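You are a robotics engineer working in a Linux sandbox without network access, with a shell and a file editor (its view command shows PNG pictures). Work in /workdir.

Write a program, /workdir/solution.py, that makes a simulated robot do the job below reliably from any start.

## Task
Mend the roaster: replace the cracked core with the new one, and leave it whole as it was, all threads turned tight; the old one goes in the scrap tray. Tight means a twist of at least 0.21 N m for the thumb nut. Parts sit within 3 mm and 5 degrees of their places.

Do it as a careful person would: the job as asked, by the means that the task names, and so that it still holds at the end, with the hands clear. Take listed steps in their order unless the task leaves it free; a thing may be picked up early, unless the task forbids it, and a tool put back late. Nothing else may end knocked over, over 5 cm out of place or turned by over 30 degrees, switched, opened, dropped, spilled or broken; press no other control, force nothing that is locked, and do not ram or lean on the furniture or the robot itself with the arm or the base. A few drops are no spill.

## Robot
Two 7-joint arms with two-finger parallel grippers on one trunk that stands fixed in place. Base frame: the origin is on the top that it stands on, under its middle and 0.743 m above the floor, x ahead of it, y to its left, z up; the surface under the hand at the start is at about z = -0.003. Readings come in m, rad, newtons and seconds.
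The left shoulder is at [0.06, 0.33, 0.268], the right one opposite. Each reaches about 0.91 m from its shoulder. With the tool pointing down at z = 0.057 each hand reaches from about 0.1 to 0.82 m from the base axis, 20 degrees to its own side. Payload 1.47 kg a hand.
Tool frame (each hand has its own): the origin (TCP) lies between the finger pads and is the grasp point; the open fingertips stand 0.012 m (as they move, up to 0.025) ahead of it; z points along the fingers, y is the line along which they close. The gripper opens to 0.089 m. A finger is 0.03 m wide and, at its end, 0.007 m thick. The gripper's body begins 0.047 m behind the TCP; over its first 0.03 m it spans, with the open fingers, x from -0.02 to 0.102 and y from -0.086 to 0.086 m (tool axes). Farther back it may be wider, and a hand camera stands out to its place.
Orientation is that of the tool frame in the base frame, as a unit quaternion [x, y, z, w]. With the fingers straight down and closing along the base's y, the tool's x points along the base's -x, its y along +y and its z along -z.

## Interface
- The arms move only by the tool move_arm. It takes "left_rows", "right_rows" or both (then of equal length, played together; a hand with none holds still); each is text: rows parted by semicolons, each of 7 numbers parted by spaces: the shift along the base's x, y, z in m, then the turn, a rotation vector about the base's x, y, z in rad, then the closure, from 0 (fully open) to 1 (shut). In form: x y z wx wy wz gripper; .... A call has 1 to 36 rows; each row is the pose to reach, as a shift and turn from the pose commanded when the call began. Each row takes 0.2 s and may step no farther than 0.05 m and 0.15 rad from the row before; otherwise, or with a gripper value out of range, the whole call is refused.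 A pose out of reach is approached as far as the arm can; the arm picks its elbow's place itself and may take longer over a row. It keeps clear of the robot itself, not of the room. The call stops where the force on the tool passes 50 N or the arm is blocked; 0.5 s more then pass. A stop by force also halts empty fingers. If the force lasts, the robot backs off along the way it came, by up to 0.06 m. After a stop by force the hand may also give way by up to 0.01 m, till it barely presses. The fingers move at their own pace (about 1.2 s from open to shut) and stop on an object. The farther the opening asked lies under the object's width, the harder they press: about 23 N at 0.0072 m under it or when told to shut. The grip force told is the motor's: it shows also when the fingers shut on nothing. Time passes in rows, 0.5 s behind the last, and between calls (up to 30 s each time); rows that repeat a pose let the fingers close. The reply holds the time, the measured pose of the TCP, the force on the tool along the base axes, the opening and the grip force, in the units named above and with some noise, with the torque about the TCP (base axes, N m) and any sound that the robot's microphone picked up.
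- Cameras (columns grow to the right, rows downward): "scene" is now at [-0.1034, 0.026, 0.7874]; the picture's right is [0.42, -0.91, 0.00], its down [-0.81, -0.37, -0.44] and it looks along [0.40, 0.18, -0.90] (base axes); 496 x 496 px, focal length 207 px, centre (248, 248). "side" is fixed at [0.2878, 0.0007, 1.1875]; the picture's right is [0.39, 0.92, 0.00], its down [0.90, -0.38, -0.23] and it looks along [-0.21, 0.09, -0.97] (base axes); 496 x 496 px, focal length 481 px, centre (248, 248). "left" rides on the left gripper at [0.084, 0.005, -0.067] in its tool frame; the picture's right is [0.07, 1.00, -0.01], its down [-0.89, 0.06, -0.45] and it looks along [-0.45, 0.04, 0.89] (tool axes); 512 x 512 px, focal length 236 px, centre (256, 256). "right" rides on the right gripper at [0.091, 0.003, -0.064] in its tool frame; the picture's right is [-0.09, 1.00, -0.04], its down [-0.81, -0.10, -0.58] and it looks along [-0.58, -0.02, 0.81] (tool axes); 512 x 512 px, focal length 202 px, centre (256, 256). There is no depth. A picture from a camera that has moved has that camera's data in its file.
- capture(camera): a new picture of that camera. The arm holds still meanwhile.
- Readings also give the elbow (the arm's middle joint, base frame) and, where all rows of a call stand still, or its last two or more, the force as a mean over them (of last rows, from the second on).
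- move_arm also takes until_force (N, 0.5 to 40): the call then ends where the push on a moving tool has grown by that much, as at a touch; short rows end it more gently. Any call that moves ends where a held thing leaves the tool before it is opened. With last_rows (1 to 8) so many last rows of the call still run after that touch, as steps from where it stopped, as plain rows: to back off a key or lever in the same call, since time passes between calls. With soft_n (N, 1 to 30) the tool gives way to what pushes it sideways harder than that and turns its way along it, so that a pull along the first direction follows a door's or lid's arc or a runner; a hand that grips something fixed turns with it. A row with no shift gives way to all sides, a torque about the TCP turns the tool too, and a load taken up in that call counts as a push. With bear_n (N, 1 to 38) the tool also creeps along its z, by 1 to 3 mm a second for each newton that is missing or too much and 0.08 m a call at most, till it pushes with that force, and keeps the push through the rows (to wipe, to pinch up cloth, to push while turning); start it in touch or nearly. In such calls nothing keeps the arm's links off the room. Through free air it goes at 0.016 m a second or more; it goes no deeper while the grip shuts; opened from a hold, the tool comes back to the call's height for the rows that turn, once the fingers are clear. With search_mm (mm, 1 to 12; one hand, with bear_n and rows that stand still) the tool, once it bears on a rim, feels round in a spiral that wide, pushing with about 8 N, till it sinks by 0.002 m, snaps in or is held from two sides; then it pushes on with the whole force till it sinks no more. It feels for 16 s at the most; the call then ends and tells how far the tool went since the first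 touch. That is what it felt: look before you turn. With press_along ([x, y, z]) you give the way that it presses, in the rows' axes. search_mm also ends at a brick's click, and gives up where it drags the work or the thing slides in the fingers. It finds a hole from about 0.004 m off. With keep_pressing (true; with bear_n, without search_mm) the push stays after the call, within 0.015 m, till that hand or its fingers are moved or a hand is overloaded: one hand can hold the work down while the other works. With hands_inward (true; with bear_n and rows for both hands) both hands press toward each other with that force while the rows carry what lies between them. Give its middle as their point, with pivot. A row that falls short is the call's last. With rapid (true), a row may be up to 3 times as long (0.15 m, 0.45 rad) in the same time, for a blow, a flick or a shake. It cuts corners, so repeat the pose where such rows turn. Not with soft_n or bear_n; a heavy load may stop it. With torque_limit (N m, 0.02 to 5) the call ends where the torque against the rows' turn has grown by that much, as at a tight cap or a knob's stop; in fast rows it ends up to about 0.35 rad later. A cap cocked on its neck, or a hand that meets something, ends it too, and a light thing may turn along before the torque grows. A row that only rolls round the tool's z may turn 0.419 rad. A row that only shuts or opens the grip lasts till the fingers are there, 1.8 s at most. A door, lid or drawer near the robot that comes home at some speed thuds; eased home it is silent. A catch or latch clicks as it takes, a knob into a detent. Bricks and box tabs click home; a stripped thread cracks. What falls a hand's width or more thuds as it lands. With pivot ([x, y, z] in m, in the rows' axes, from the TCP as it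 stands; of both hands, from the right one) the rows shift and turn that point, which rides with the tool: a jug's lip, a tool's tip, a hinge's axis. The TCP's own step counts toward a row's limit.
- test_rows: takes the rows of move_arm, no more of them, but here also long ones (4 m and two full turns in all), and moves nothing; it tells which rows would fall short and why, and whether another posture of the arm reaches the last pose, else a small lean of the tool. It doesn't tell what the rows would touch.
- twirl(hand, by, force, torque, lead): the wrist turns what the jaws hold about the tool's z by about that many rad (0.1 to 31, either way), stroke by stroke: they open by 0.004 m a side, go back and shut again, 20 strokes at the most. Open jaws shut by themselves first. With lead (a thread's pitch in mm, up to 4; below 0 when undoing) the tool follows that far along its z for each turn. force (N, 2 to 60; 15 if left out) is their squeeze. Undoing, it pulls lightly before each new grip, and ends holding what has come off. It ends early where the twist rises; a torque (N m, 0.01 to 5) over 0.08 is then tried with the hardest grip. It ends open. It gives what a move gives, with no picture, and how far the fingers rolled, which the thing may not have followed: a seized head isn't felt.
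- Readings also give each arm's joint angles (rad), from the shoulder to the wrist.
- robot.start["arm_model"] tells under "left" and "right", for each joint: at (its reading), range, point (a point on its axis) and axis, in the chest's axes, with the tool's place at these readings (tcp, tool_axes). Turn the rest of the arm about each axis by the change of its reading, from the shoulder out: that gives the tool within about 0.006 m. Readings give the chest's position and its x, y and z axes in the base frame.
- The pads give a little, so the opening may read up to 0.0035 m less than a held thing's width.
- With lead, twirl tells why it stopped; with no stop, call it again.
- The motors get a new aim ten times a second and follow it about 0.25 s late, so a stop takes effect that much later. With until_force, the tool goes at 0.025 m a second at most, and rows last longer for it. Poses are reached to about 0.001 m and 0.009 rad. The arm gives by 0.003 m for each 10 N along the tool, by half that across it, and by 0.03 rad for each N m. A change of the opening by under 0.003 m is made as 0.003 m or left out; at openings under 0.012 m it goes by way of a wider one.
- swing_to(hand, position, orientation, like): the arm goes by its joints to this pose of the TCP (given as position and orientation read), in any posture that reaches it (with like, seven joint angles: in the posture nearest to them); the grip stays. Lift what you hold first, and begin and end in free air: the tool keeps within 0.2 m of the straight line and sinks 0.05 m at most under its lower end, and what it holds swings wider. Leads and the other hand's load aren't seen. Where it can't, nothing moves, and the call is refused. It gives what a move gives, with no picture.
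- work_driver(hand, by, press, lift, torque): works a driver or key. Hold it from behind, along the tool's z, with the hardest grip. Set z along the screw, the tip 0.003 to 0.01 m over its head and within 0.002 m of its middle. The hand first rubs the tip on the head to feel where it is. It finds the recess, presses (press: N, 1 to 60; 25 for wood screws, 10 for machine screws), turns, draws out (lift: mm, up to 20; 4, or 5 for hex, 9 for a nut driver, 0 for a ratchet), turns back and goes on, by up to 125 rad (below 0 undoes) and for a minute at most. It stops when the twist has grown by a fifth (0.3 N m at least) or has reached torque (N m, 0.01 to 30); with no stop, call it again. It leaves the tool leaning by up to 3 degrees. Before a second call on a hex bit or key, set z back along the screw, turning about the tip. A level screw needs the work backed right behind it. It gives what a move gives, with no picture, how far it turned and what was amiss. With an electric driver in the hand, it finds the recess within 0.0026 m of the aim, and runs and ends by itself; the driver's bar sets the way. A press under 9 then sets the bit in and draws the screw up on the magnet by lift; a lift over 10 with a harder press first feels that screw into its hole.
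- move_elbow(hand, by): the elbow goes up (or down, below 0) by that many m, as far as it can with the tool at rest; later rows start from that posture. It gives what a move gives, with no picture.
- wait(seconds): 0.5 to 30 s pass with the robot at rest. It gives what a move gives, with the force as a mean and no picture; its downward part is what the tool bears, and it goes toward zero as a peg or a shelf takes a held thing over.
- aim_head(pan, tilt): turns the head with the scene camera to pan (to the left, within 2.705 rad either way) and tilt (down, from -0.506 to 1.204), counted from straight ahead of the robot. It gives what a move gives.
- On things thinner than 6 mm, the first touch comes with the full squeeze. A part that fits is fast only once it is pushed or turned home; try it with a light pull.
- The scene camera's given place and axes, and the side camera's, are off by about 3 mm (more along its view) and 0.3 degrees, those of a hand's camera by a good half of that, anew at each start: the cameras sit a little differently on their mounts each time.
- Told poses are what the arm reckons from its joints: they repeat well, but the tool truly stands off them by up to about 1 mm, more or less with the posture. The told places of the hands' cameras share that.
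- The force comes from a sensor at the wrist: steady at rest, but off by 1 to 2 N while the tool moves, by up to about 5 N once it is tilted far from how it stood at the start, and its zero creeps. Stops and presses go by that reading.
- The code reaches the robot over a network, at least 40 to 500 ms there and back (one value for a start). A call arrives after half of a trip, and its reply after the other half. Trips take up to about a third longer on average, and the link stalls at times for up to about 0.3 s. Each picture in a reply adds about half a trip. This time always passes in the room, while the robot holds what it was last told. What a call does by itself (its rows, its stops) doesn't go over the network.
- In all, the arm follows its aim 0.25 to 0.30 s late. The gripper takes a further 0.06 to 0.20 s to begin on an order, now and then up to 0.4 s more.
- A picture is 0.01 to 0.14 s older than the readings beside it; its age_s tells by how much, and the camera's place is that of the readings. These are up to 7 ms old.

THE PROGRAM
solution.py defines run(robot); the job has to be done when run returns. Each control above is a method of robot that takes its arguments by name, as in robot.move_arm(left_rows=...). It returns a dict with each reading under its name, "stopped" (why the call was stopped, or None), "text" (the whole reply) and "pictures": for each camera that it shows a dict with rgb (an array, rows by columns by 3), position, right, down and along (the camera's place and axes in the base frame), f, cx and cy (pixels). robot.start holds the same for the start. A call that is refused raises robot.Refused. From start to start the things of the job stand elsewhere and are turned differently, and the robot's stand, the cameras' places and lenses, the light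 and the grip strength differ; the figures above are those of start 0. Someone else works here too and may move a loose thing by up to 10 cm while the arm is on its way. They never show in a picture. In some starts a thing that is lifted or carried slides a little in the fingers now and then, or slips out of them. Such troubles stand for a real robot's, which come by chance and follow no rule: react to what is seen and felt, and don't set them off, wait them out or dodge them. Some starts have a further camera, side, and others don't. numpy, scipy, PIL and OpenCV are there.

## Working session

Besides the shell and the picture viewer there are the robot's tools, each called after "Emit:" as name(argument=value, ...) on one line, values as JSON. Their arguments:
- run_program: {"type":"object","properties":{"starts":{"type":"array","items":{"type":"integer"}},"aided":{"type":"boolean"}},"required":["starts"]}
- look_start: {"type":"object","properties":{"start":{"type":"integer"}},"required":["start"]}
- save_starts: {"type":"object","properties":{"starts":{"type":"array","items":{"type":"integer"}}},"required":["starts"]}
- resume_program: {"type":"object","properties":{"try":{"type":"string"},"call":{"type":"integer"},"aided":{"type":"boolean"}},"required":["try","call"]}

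Start 0 reads:
t: 0.0
left_position: [0.3047, 0.45, 0.3917]
left_orientation: [0.0, 1.0, 0.0, 0.0]
left_wrist_force: [0.1, 0.1, 0.0]
left_moment: [-0.01, 0.0, 0.0]
left_finger_gap: 0.0887
left_grip_force: 0.0
left_joint angles: [-0.901, -0.696, 0.265, 2.14, 0.171, 1.679, 2.464]
left_elbow: [-0.022, 0.205, 0.5252]
right_position: [0.3273, -0.3302, 0.3572]
right_orientation: [0.0, 1.0, 0.001, 0.0]
right_wrist_force: [-0.1, -0.2, 0.0]
right_moment: [0.02, -0.02, 0.0]
right_finger_gap: 0.0887
right_grip_force: 0.0
right_joint angles: [1.379, -1.147, -0.641, 2.208, -0.618, 1.92, -2.3]
right_elbow: [0.0432, -0.5809, 0.4269]
chest position: [-0.0, -0.0, 0.268]
chest axes: [[1.0, 0.0, 0.0], [0.0, 1.0, 0.0], [0.0, 0.0, 1.0]]
head pan, tilt: [0.431, 1.112]
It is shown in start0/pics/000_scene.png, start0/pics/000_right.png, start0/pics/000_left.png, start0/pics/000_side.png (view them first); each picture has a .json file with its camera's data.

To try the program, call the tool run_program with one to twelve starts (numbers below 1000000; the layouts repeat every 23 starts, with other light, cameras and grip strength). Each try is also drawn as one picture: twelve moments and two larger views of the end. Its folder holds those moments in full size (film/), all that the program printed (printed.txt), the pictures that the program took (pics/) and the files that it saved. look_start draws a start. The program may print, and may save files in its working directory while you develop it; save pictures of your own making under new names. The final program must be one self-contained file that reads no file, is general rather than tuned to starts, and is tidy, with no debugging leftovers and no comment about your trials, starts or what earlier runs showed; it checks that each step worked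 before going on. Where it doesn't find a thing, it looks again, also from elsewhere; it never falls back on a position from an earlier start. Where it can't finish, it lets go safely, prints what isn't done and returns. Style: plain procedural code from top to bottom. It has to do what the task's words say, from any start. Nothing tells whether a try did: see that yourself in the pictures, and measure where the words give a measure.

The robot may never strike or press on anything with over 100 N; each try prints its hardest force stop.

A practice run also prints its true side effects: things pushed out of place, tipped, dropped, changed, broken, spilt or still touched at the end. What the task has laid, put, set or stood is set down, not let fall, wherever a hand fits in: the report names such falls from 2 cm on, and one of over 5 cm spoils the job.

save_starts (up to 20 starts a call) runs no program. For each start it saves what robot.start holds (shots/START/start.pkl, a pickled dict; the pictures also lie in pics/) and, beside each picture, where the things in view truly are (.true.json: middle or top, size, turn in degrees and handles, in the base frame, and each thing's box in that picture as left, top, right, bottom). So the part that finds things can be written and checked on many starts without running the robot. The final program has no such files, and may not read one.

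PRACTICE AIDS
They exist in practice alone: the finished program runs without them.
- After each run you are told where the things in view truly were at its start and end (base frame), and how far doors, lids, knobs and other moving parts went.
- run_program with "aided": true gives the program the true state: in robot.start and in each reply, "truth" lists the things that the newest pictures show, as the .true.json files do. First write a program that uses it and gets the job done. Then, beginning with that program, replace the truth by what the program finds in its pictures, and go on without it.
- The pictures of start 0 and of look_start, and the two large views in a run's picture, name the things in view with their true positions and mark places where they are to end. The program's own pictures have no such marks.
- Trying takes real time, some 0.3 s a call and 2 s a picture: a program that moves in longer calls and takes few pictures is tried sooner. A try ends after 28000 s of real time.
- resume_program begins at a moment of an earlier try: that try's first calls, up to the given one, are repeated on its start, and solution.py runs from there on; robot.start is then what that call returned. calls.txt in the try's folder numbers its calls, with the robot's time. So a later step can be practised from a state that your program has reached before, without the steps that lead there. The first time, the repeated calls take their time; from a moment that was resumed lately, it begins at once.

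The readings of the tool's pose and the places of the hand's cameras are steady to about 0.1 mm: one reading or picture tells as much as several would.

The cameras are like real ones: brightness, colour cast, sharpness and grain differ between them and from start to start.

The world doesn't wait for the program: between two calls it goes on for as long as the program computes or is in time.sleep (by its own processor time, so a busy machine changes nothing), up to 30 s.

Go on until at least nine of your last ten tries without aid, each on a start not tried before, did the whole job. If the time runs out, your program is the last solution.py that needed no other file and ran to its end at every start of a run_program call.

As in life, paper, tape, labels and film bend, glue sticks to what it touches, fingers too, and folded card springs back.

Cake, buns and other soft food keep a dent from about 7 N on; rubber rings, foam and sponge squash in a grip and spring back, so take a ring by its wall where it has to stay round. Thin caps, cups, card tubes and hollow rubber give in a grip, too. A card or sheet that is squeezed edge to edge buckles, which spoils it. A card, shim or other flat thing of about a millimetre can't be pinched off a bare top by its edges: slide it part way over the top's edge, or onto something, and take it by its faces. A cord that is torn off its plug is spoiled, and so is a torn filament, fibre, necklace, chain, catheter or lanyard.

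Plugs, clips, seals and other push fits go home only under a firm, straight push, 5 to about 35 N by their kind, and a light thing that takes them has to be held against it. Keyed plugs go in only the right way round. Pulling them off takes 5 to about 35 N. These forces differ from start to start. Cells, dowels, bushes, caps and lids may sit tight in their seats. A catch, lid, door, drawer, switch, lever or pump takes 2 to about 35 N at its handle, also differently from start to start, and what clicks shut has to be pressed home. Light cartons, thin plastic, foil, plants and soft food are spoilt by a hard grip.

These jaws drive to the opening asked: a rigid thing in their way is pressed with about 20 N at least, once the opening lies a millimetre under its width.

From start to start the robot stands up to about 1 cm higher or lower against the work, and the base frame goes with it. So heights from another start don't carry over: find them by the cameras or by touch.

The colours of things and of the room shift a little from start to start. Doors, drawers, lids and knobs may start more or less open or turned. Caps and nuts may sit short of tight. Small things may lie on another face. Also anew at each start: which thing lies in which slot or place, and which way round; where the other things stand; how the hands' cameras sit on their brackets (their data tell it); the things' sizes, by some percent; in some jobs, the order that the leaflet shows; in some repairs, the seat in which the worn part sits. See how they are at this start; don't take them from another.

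```bash
cd /workdir; ls -laR . | head -50; cat start0/pics/*.json; nproc; free -g; python3 --version
```

```text
.:
total 16
drwxr-xr-x  4 agent agent 4096 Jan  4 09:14 .
drwxr-xr-x 22 root  root  4096 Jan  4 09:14 ..
drwxr-xr-x  2 agent agent 4096 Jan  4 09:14 pics
drwxr-xr-x  3 agent agent 4096 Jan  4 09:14 start0

./pics:
total 8
drwxr-xr-x 2 agent agent 4096 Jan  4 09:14 .
drwxr-xr-x 4 agent agent 4096 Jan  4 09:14 ..

./start0:
total 12
drwxr-xr-x 3 agent agent 4096 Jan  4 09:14 .
drwxr-xr-x 4 agent agent 4096 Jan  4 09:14 ..
drwxr-xr-x 2 agent agent 4096 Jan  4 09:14 pics

./start0/pics:
total 1484
drwxr-xr-x 2 agent agent   4096 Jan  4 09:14 .
drwxr-xr-x 3 agent agent   4096 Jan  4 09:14 ..
-rw-r--r-- 1 agent agent    198 Jan  1  1970 000_left.json
-rw-r--r-- 1 agent agent 387572 Jan  1  1970 000_left.png
-rw-r--r-- 1 agent agent    200 Jan  1  1970 000_right.json
-rw-r--r-- 1 agent agent 406205 Jan  1  1970 000_right.png
-rw-r--r-- 1 agent agent    197 Jan  1  1970 000_scene.json
-rw-r--r-- 1 agent agent 387153 Jan  1  1970 000_scene.png
-rw-r--r-- 1 agent agent    195 Jan  1  1970 000_side.json
-rw-r--r-- 1 agent agent 306374 Jan  1  1970 000_side.png
{"position": [0.2204, 0.4546, 0.4588], "right": [-0.0737, 0.9972, 0.0139], "down": [0.8898, 0.0594, 0.4525], "along": [0.4505, 0.0457, -0.8916], "f": 236.0, "cx": 256.0, "cy": 256.0, "age_s": 0.028}{"position": [0.2372, -0.3282, 0.4213], "right": [0.0899, 0.9951, 0.0415], "down": [0.8071, -0.0971, 0.5824], "along": [0.5836, -0.0188, -0.8118], "f": 202.5, "cx": 256.0, "cy": 256.0, "age_s": 0.037}{"position": [-0.1034, 0.026, 0.7874], "right": [0.4172, -0.9088, 0.0], "down": [-0.8146, -0.374, -0.4433], "along": [0.4028, 0.1849, -0.8964], "f": 206.9, "cx": 248.0, "cy": 248.0, "age_s": 0.024}{"position": [0.2878, 0.0007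, 1.1875], "right": [0.3927, 0.9196, 0.0], "down": [0.896, -0.3827, -0.2251], "along": [-0.207, 0.0884, -0.9743], "f": 480.6, "cx": 248.0, "cy": 248.0, "age_s": 0.031}2
               total        used        free      shared  buff/cache   available
Mem:               3           0           3           0           0           3
Swap:              0           0           0
Python 3.13.15
```

View /workdir/start0/pics/000_scene.png

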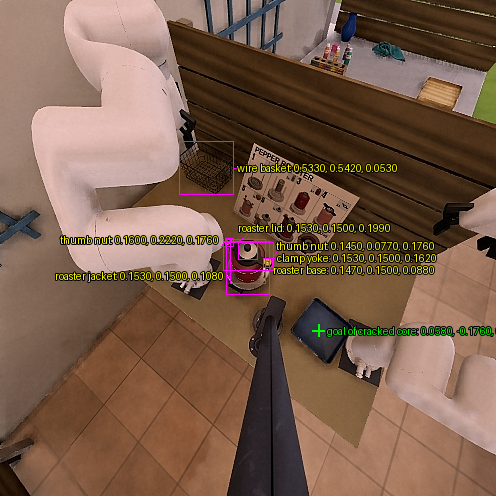

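View /workdir/start0/pics/000_side.png

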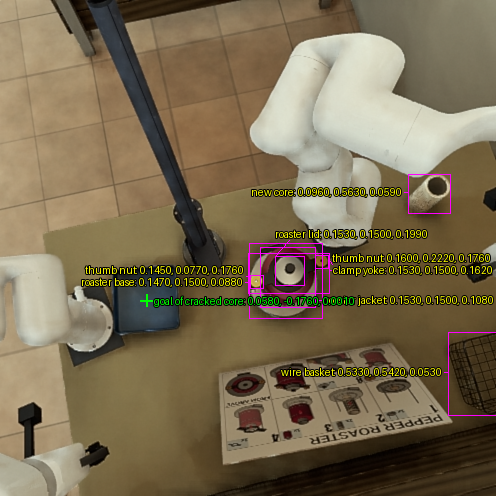

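View /workdir/start0/pics/000_left.png

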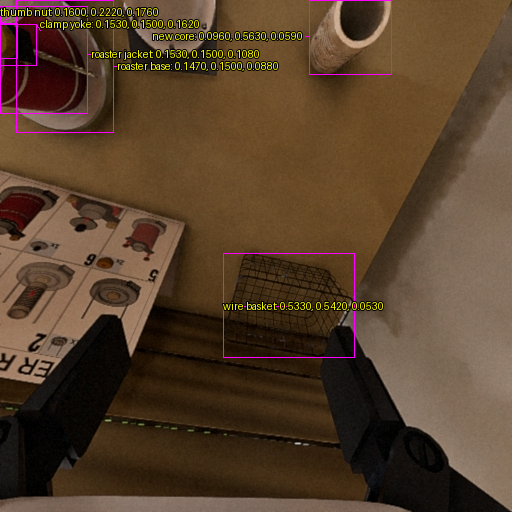

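View /workdir/start0/pics/000_right.png

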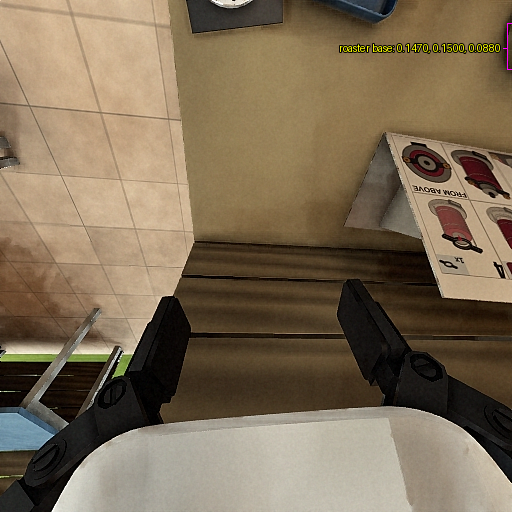

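Emit:
save_starts(starts=[0,1,2,3,4,5,6,7,8,9,10,11])

```text
shots/0: start.pkl, pics/000_scene.true.json, pics/000_right.true.json, pics/000_left.true.json, pics/000_side.true.json
shots/1: start.pkl, pics/000_scene.true.json, pics/000_right.true.json, pics/000_left.true.json, pics/000_side.true.json
shots/2: start.pkl, pics/000_scene.true.json, pics/000_right.true.json, pics/000_left.true.json, pics/000_side.true.json
shots/3: start.pkl, pics/000_scene.true.json, pics/000_right.true.json, pics/000_left.true.json, pics/000_side.true.json
shots/4: start.pkl, pics/000_scene.true.json, pics/000_right.true.json, pics/000_left.true.json, pics/000_side.true.json
shots/5: start.pkl, pics/000_scene.true.json, pics/000_right.true.json, pics/000_left.true.json, pics/000_side.true.json
shots/6: start.pkl, pics/000_scene.true.json, pics/000_right.true.json, pics/000_left.true.json, pics/000_side.true.json
shots/7: start.pkl, pics/000_scene.true.json, pics/000_right.true.json, pics/000_left.true.json, pics/000_side.true.json
shots/8: start.pkl, pics/000_scene.true.json, pics/000_right.true.json, pics/000_left.true.json, pics/000_side.true.json
shots/9: start.pkl, pics/000_scene.true.json, pics/000_right.true.json, pics/000_left.true.json, pics/000_side.true.json
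shots/10: start.pkl, pics/000_scene.true.json, pics/000_right.true.json, pics/000_left.true.json, pics/000_side.true.json
shots/11: start.pkl, pics/000_scene.true.json, pics/000_right.true.json, pics/000_left.true.json, pics/000_side.true.json
```

```bash
cd /workdir; ls -R shots/0; for f in shots/0/pics/*.true.json; do echo $f; cat $f; echo; done; python3 -c "
import pickle
d=pickle.load(open('shots/0/start.pkl','rb'))
for k,v in d.items():
    if k=='pictures':
        for c,p in v.items(): print(c,{a:(b if a!='rgb' else b.shape) for a,b in p.items()})
    else: print(k,repr(v))
"
```

```text
shots/0:
pics
start.pkl

shots/0/pics:
000_left.json
000_left.png
000_left.true.json
000_right.json
000_right.png
000_right.true.json
000_scene.json
000_scene.png
000_scene.true.json
000_side.json
000_side.png
000_side.true.json
shots/0/pics/000_left.true.json
{"time_s": 0.0, "things": [{"name": "roaster base", "centre": [0.147, 0.15, 0.088], "size": [0.169, 0.181, 0.181], "yaw": -96.0, "tilt": 0, "foot_top_z": [-0.003, 0.179], "box": [16, 0, 113, 132]}, {"name": "new core", "centre": [0.096, 0.563, 0.059], "size": [0.059, 0.059, 0.123], "yaw": -75.0, "tilt": 0, "foot_top_z": [-0.003, 0.12], "box": [309, 0, 391, 74]}, {"name": "roaster jacket", "centre": [0.153, 0.15, 0.108], "size": [0.118, 0.118, 0.162], "yaw": -96.0, "tilt": 0, "foot_top_z": [0.027, 0.188], "box": [0, 6, 87, 113]}, {"name": "clamp yoke", "centre": [0.153, 0.15, 0.162], "size": [0.175, 0.087, 0.011], "yaw": -96.0, "tilt": 0, "foot_top_z": [0.157, 0.168], "box": [0, 24, 36, 65]}, {"name": "roaster lid", "centre": [0.153, 0.15, 0.199], "size": [0.061, 0.061, 0.036], "yaw": -96.0, "tilt": 0, "foot_top_z": [0.181, 0.217]}, {"name": "thumb nut", "centre": [0.16, 0.222, 0.176], "size": [0.027, 0.027, 0.016], "yaw":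 -96.0, "tilt": 0, "foot_top_z": [0.168, 0.183], "box": [0, 23, 17, 58]}, {"name": "thumb nut", "centre": [0.145, 0.077, 0.176], "size": [0.027, 0.027, 0.016], "yaw": -96.0, "tilt": 0, "foot_top_z": [0.168, 0.183]}, {"name": "scrap tray", "top": [0.058, -0.176, 0.001], "size": [0.146, 0.148], "yaw": -108.0}, {"name": "wire basket", "centre": [0.533, 0.542, 0.053], "size": [0.223, 0.164, 0.112], "yaw": -100.0, "tilt": 0, "foot_top_z": [-0.003, 0.109], "box": [223, 253, 354, 357]}]}
shots/0/pics/000_right.true.json
{"time_s": 0.0, "things": [{"name": "roaster base", "centre": [0.147, 0.15, 0.088], "size": [0.169, 0.181, 0.181], "yaw": -96.0, "tilt": 0, "foot_top_z": [-0.003, 0.179], "box": [507, 23, 512, 69]}, {"name": "new core", "centre": [0.096, 0.563, 0.059], "size": [0.059, 0.059, 0.123], "yaw": -75.0, "tilt": 0, "foot_top_z": [-0.003, 0.12]}, {"name": "roaster jacket", "centre": [0.153, 0.15, 0.108], "size": [0.118, 0.118, 0.162], "yaw": -96.0, "tilt": 0, "foot_top_z": [0.027, 0.188]}, {"name": "clamp yoke", "centre": [0.153, 0.15, 0.162], "size": [0.175, 0.087, 0.011], "yaw": -96.0, "tilt": 0, "foot_top_z": [0.157, 0.168]}, {"name": "roaster lid", "centre": [0.153, 0.15, 0.199], "size": [0.061, 0.061, 0.036], "yaw": -96.0, "tilt": 0, "foot_top_z": [0.181, 0.217]}, {"name": "thumb nut", "centre": [0.16, 0.222, 0.176], "size": [0.027, 0.027, 0.016], "yaw": -96.0, "tilt": 0, "foot_top_z": [0.168, 0.183]}, {"name": "thumb nut", "centre": [0.145, 0.077, 0.176], "size": [0.027, 0.027, 0.016], "yaw": -96.0, "tilt": 0, "foot_top_z": [0.168, 0.183]}, {"name": "scrap tray", "top": [0.058, -0.176, 0.001], "size": [0.146, 0.148], "yaw": -108.0}, {"name": "wire basket", "centre": [0.533, 0.542, 0.053], "size": [0.223, 0.164, 0.112], "yaw": -100.0, "tilt": 0, "foot_top_z": [-0.003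, 0.109]}]}
shots/0/pics/000_scene.true.json
{"time_s": 0.0, "things": [{"name": "roaster base", "centre": [0.147, 0.15, 0.088], "size": [0.169, 0.181, 0.181], "yaw": -96.0, "tilt": 0, "foot_top_z": [-0.003, 0.179], "box": [226, 241, 269, 294]}, {"name": "new core", "centre": [0.096, 0.563, 0.059], "size": [0.059, 0.059, 0.123], "yaw": -75.0, "tilt": 0, "foot_top_z": [-0.003, 0.12]}, {"name": "roaster jacket", "centre": [0.153, 0.15, 0.108], "size": [0.118, 0.118, 0.162], "yaw": -96.0, "tilt": 0, "foot_top_z": [0.027, 0.188], "box": [230, 239, 265, 283]}, {"name": "clamp yoke", "centre": [0.153, 0.15, 0.162], "size": [0.175, 0.087, 0.011], "yaw": -96.0, "tilt": 0, "foot_top_z": [0.157, 0.168], "box": [223, 242, 273, 270]}, {"name": "roaster lid", "centre": [0.153, 0.15, 0.199], "size": [0.061, 0.061, 0.036], "yaw": -96.0, "tilt": 0, "foot_top_z": [0.181, 0.217], "box": [238, 242, 257, 259]}, {"name": "thumb nut", "centre": [0.16, 0.222, 0.176], "size": [0.027, 0.027, 0.016], "yaw": -96.0, "tilt": 0, "foot_top_z": [0.168, 0.183], "box": [225, 238, 233, 246]}, {"name": "thumb nut", "centre": [0.145, 0.077, 0.176], "size": [0.027, 0.027, 0.016], "yaw": -96.0, "tilt": 0, "foot_top_z": [0.168, 0.183], "box": [263, 258, 272, 267]}, {"name": "scrap tray", "top": [0.058, -0.176, 0.001], "size": [0.146, 0.148], "yaw": -108.0}, {"name": "wire basket", "centre": [0.533, 0.542, 0.053], "size": [0.223, 0.164, 0.112], "yaw": -100.0, "tilt": 0, "foot_top_z": [-0.003, 0.109], "box": [179, 141, 233, 194]}]}
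shots/0/pics/000_side.true.json
{"time_s": 0.0, "things": [{"name": "roaster base", "centre": [0.147, 0.15, 0.088], "size": [0.169, 0.181, 0.181], "yaw": -96.0, "tilt": 0, "foot_top_z": [-0.003, 0.179], "box": [249, 243, 322, 318]}, {"name": "new core", "centre": [0.096, 0.563, 0.059], "size": [0.059, 0.059, 0.123], "yaw": -75.0, "tilt": 0, "foot_top_z": [-0.003, 0.12], "box": [408, 174, 450, 213]}, {"name": "roaster jacket", "centre": [0.153, 0.15, 0.108], "size": [0.118, 0.118, 0.162], "yaw": -96.0, "tilt": 0, "foot_top_z": [0.027, 0.188], "box": [260, 247, 315, 307]}, {"name": "clamp yoke", "centre": [0.153, 0.15, 0.162], "size": [0.175, 0.087, 0.011], "yaw": -96.0, "tilt": 0, "foot_top_z": [0.157, 0.168], "box": [248, 253, 329, 293]}, {"name": "roaster lid", "centre": [0.153, 0.15, 0.199], "size": [0.061, 0.061, 0.036], "yaw": -96.0, "tilt": 0, "foot_top_z": [0.181, 0.217], "box": [275, 256, 304, 285]}, {"name": "thumb nut", "centre": [0.16, 0.222, 0.176], "size": [0.027, 0.027, 0.016], "yaw": -96.0, "tilt": 0, "foot_top_z": [0.168, 0.183], "box": [315, 255, 328, 268]}, {"name": "thumb nut", "centre": [0.145, 0.077, 0.176], "size": [0.027, 0.027, 0.016], "yaw": -96.0, "tilt": 0, "foot_top_z": [0.168, 0.183], "box": [250, 275, 263, 288]}, {"name": "scrap tray", "top": [0.058, -0.176, 0.001], "size": [0.146, 0.148], "yaw": -108.0}, {"name": "wire basket", "centre": [0.533, 0.542, 0.053], "size": [0.223, 0.164, 0.112], "yaw": -100.0, "tilt": 0, "foot_top_z": [-0.003, 0.109], "box": [448, 332, 496, 415]}]}
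stopped None
text 't: 0.0\nleft_position: [0.3047, 0.45, 0.3917]\nleft_orientation: [0.0, 1.0, 0.0, 0.0]\nleft_wrist_force: [0.1, 0.1, 0.0]\nleft_moment: [-0.01, 0.0, 0.0]\nleft_finger_gap: 0.0887\nleft_grip_force: 0.0\nleft_joint angles: [-0.901, -0.696, 0.265, 2.14, 0.171, 1.679, 2.464]\nleft_elbow: [-0.022, 0.205, 0.5252]\nright_position: [0.3273, -0.3302, 0.3572]\nright_orientation: [0.0, 1.0, 0.001, 0.0]\nright_wrist_force: [-0.1, -0.2, 0.0]\nright_moment: [0.02, -0.02, 0.0]\nright_finger_gap: 0.0887\nright_grip_force: 0.0\nright_joint angles: [1.379, -1.147, -0.641, 2.208, -0.618, 1.92, -2.3]\nright_elbow: [0.0432, -0.5809, 0.4269]\nchest position: [-0.0, -0.0, 0.268]\nchest axes: [[1.0, 0.0, 0.0], [0.0, 1.0, 0.0], [0.0, 0.0, 1.0]]\nhead pan, tilt: [0.431, 1.112]'
t 0.0
left_position [0.3047, 0.45, 0.3917]
left_orientation [0.0, 1.0, 0.0, 0.0]
left_wrist_force [0.1, 0.1, 0.0]
left_moment [-0.01, 0.0, 0.0]
left_finger_gap 0.0887
left_grip_force 0.0
left_joint angles [-0.901, -0.696, 0.265, 2.14, 0.171, 1.679, 2.464]
left_elbow [-0.022, 0.205, 0.5252]
right_position [0.3273, -0.3302, 0.3572]
right_orientation [0.0, 1.0, 0.001, 0.0]
right_wrist_force [-0.1, -0.2, 0.0]
right_moment [0.02, -0.02, 0.0]
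right_finger_gap 0.0887
right_grip_force 0.0
right_joint angles [1.379, -1.147, -0.641, 2.208, -0.618, 1.92, -2.3]
right_elbow [0.0432, -0.5809, 0.4269]
chest position [-0.0, -0.0, 0.268]
chest axes [[1.0, 0.0, 0.0], [0.0, 1.0, 0.0], [0.0, 0.0, 1.0]]
head pan, tilt [0.431, 1.112]
scene {'position': array([-0.1034,  0.026 ,  0.7874]), 'right': array([ 0.4172, -0.9088,  0.    ]), 'down': array([-0.8146, -0.374 , -0.4433]), 'along': array([ 0.4028,  0.1849, -0.8964]), 'f': 206.9, 'cx': 248.0, 'cy': 248.0, 'age_s': 0.024, 'rgb': (496, 496, 3)}
right {'position': array([ 0.2372, -0.3282,  0.4213]), 'right': array([0.0899, 0.9951, 0.0415]), 'down': array([ 0.8071, -0.0971,  0.5824]), 'along': array([ 0.5836, -0.0188, -0.8118]), 'f': 202.5, 'cx': 256.0, 'cy': 256.0, 'age_s': 0.037, 'rgb': (512, 512, 3)}
left {'position': array([0.2204, 0.4546, 0.4588]), 'right': array([-0.0737,  0.9972,  0.0139]), 'down': array([0.8898, 0.0594, 0.4525]), 'along': array([ 0.4505,  0.0457, -0.8916]), 'f': 236.0, 'cx': 256.0, 'cy': 256.0, 'age_s': 0.028, 'rgb': (512, 512, 3)}
side {'position': array([2.8780e-01, 7.0000e-04, 1.1875e+00]), 'right': array([0.3927, 0.9196, 0.    ]), 'down': array([ 0.896 , -0.3827, -0.2251]), 'along': array([-0.207 ,  0.0884, -0.9743]), 'f': 480.6, 'cx': 248.0, 'cy': 248.0, 'age_s': 0.031, 'rgb': (496, 496, 3)}
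arm_model {'left': {'at': [-0.90129, -0.69586, 0.26564, 2.1389, 0.17034, 1.67953, 2.46493], 'range': [[-3.05433, 3.05433], [-2.02458, 2.05949], [-3.05433, 3.05433], [-0.05236, 3.15905], [-3.05433, 3.05433], [-1.65806, 3.10669], [-3.05433, 3.05433]], 'point': [[0.06, 0.33, 0.0], [0.06, 0.33, 0.0], [-0.0566, 0.1827, 0.2249], [-0.0216, 0.2047, 0.2574], [0.2456, 0.4025, 0.3704], [0.2456, 0.4025, 0.3704], [0.3048, 0.4501, 0.2734]], 'axis': [[0.0, 0.0, -1.0], [-0.7841, 0.6207, 0.0], [0.3978, 0.5026, -0.7675], [-0.6316, 0.7569, 0.1682], [-0.775, -0.6226, -0.1083], [-0.6263, 0.7796, -0.0003], [-0.0001, 0.0003, 1.0]], 'slides': [False, False, False, False, False, False, False], 'tcp': [0.3048, 0.45, 0.1236], 'tool_axes': [[-1.0, -0.0001, -0.0001], [-0.0001, 1.0, -0.0003], [0.0001, -0.0003, -1.0]]}, 'right': {'at': [1.37811, -1.14633, -0.63984, 2.20732, -0.6175, 1.91951, -2.30017], 'range': [[-3.05433, 3.05433], [-2.02458, 2.05949], [-3.05433, 3.05433], [-0.05236, 3.15905], [-3.05433, 3.05433], [-1.65806, 3.10669], [-3.05433, 3.05433]], 'point': [[0.06, -0.33, 0.0], [0.06, -0.33, 0.0], [0.0089, -0.5921, 0.1207], [0.0429, -0.581, 0.1591], [0.2763, -0.3872, 0.3359], [0.2763, -0.3872, 0.3359], [0.327, -0.3304, 0.239]], 'axis': [[0.0, 0.0, 1.0], [-0.9815, 0.1915, 0.0], [-0.1745, -0.8944, 0.4118], [-0.7403, 0.395, 0.544], [0.6258, 0.7004, 0.3431], [-0.7458, 0.6662, 0.0003], [0.0008, 0.0013, -1.0]], 'slides': [False, False, False, False, False, False, False], 'tcp': [0.3272, -0.3302, 0.0893], 'tool_axes': [[-1.0, -0.0002, -0.0008], [-0.0002, 1.0, 0.0013], [0.0008, 0.0013, -1.0]]}}
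```

Emit:
save_starts(starts=[12,13,14,15,16,17,18,19,20,21,22,23,24,25])

```text
shots/12: start.pkl, pics/000_scene.true.json, pics/000_right.true.json, pics/000_left.true.json, pics/000_side.true.json
shots/13: start.pkl, pics/000_scene.true.json, pics/000_right.true.json, pics/000_left.true.json, pics/000_side.true.json
shots/14: start.pkl, pics/000_scene.true.json, pics/000_right.true.json, pics/000_left.true.json, pics/000_side.true.json
shots/15: start.pkl, pics/000_scene.true.json, pics/000_right.true.json, pics/000_left.true.json, pics/000_side.true.json
shots/16: start.pkl, pics/000_scene.true.json, pics/000_right.true.json, pics/000_left.true.json, pics/000_side.true.json
shots/17: start.pkl, pics/000_scene.true.json, pics/000_right.true.json, pics/000_left.true.json, pics/000_side.true.json
shots/18: start.pkl, pics/000_scene.true.json, pics/000_right.true.json, pics/000_left.true.json, pics/000_side.true.json
shots/19: start.pkl, pics/000_scene.true.json, pics/000_right.true.json, pics/000_left.true.json, pics/000_side.true.json
shots/20: start.pkl, pics/000_scene.true.json, pics/000_right.true.json, pics/000_left.true.json, pics/000_side.true.json
shots/21: start.pkl, pics/000_scene.true.json, pics/000_right.true.json, pics/000_left.true.json, pics/000_side.true.json
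shots/22: start.pkl, pics/000_scene.true.json, pics/000_right.true.json, pics/000_left.true.json, pics/000_side.true.json
shots/23: start.pkl, pics/000_scene.true.json, pics/000_right.true.json, pics/000_left.true.json, pics/000_side.true.json
shots/24: start.pkl, pics/000_scene.true.json, pics/000_right.true.json, pics/000_left.true.json, pics/000_side.true.json
shots/25: start.pkl, pics/000_scene.true.json, pics/000_right.true.json, pics/000_left.true.json, pics/000_side.true.json
```

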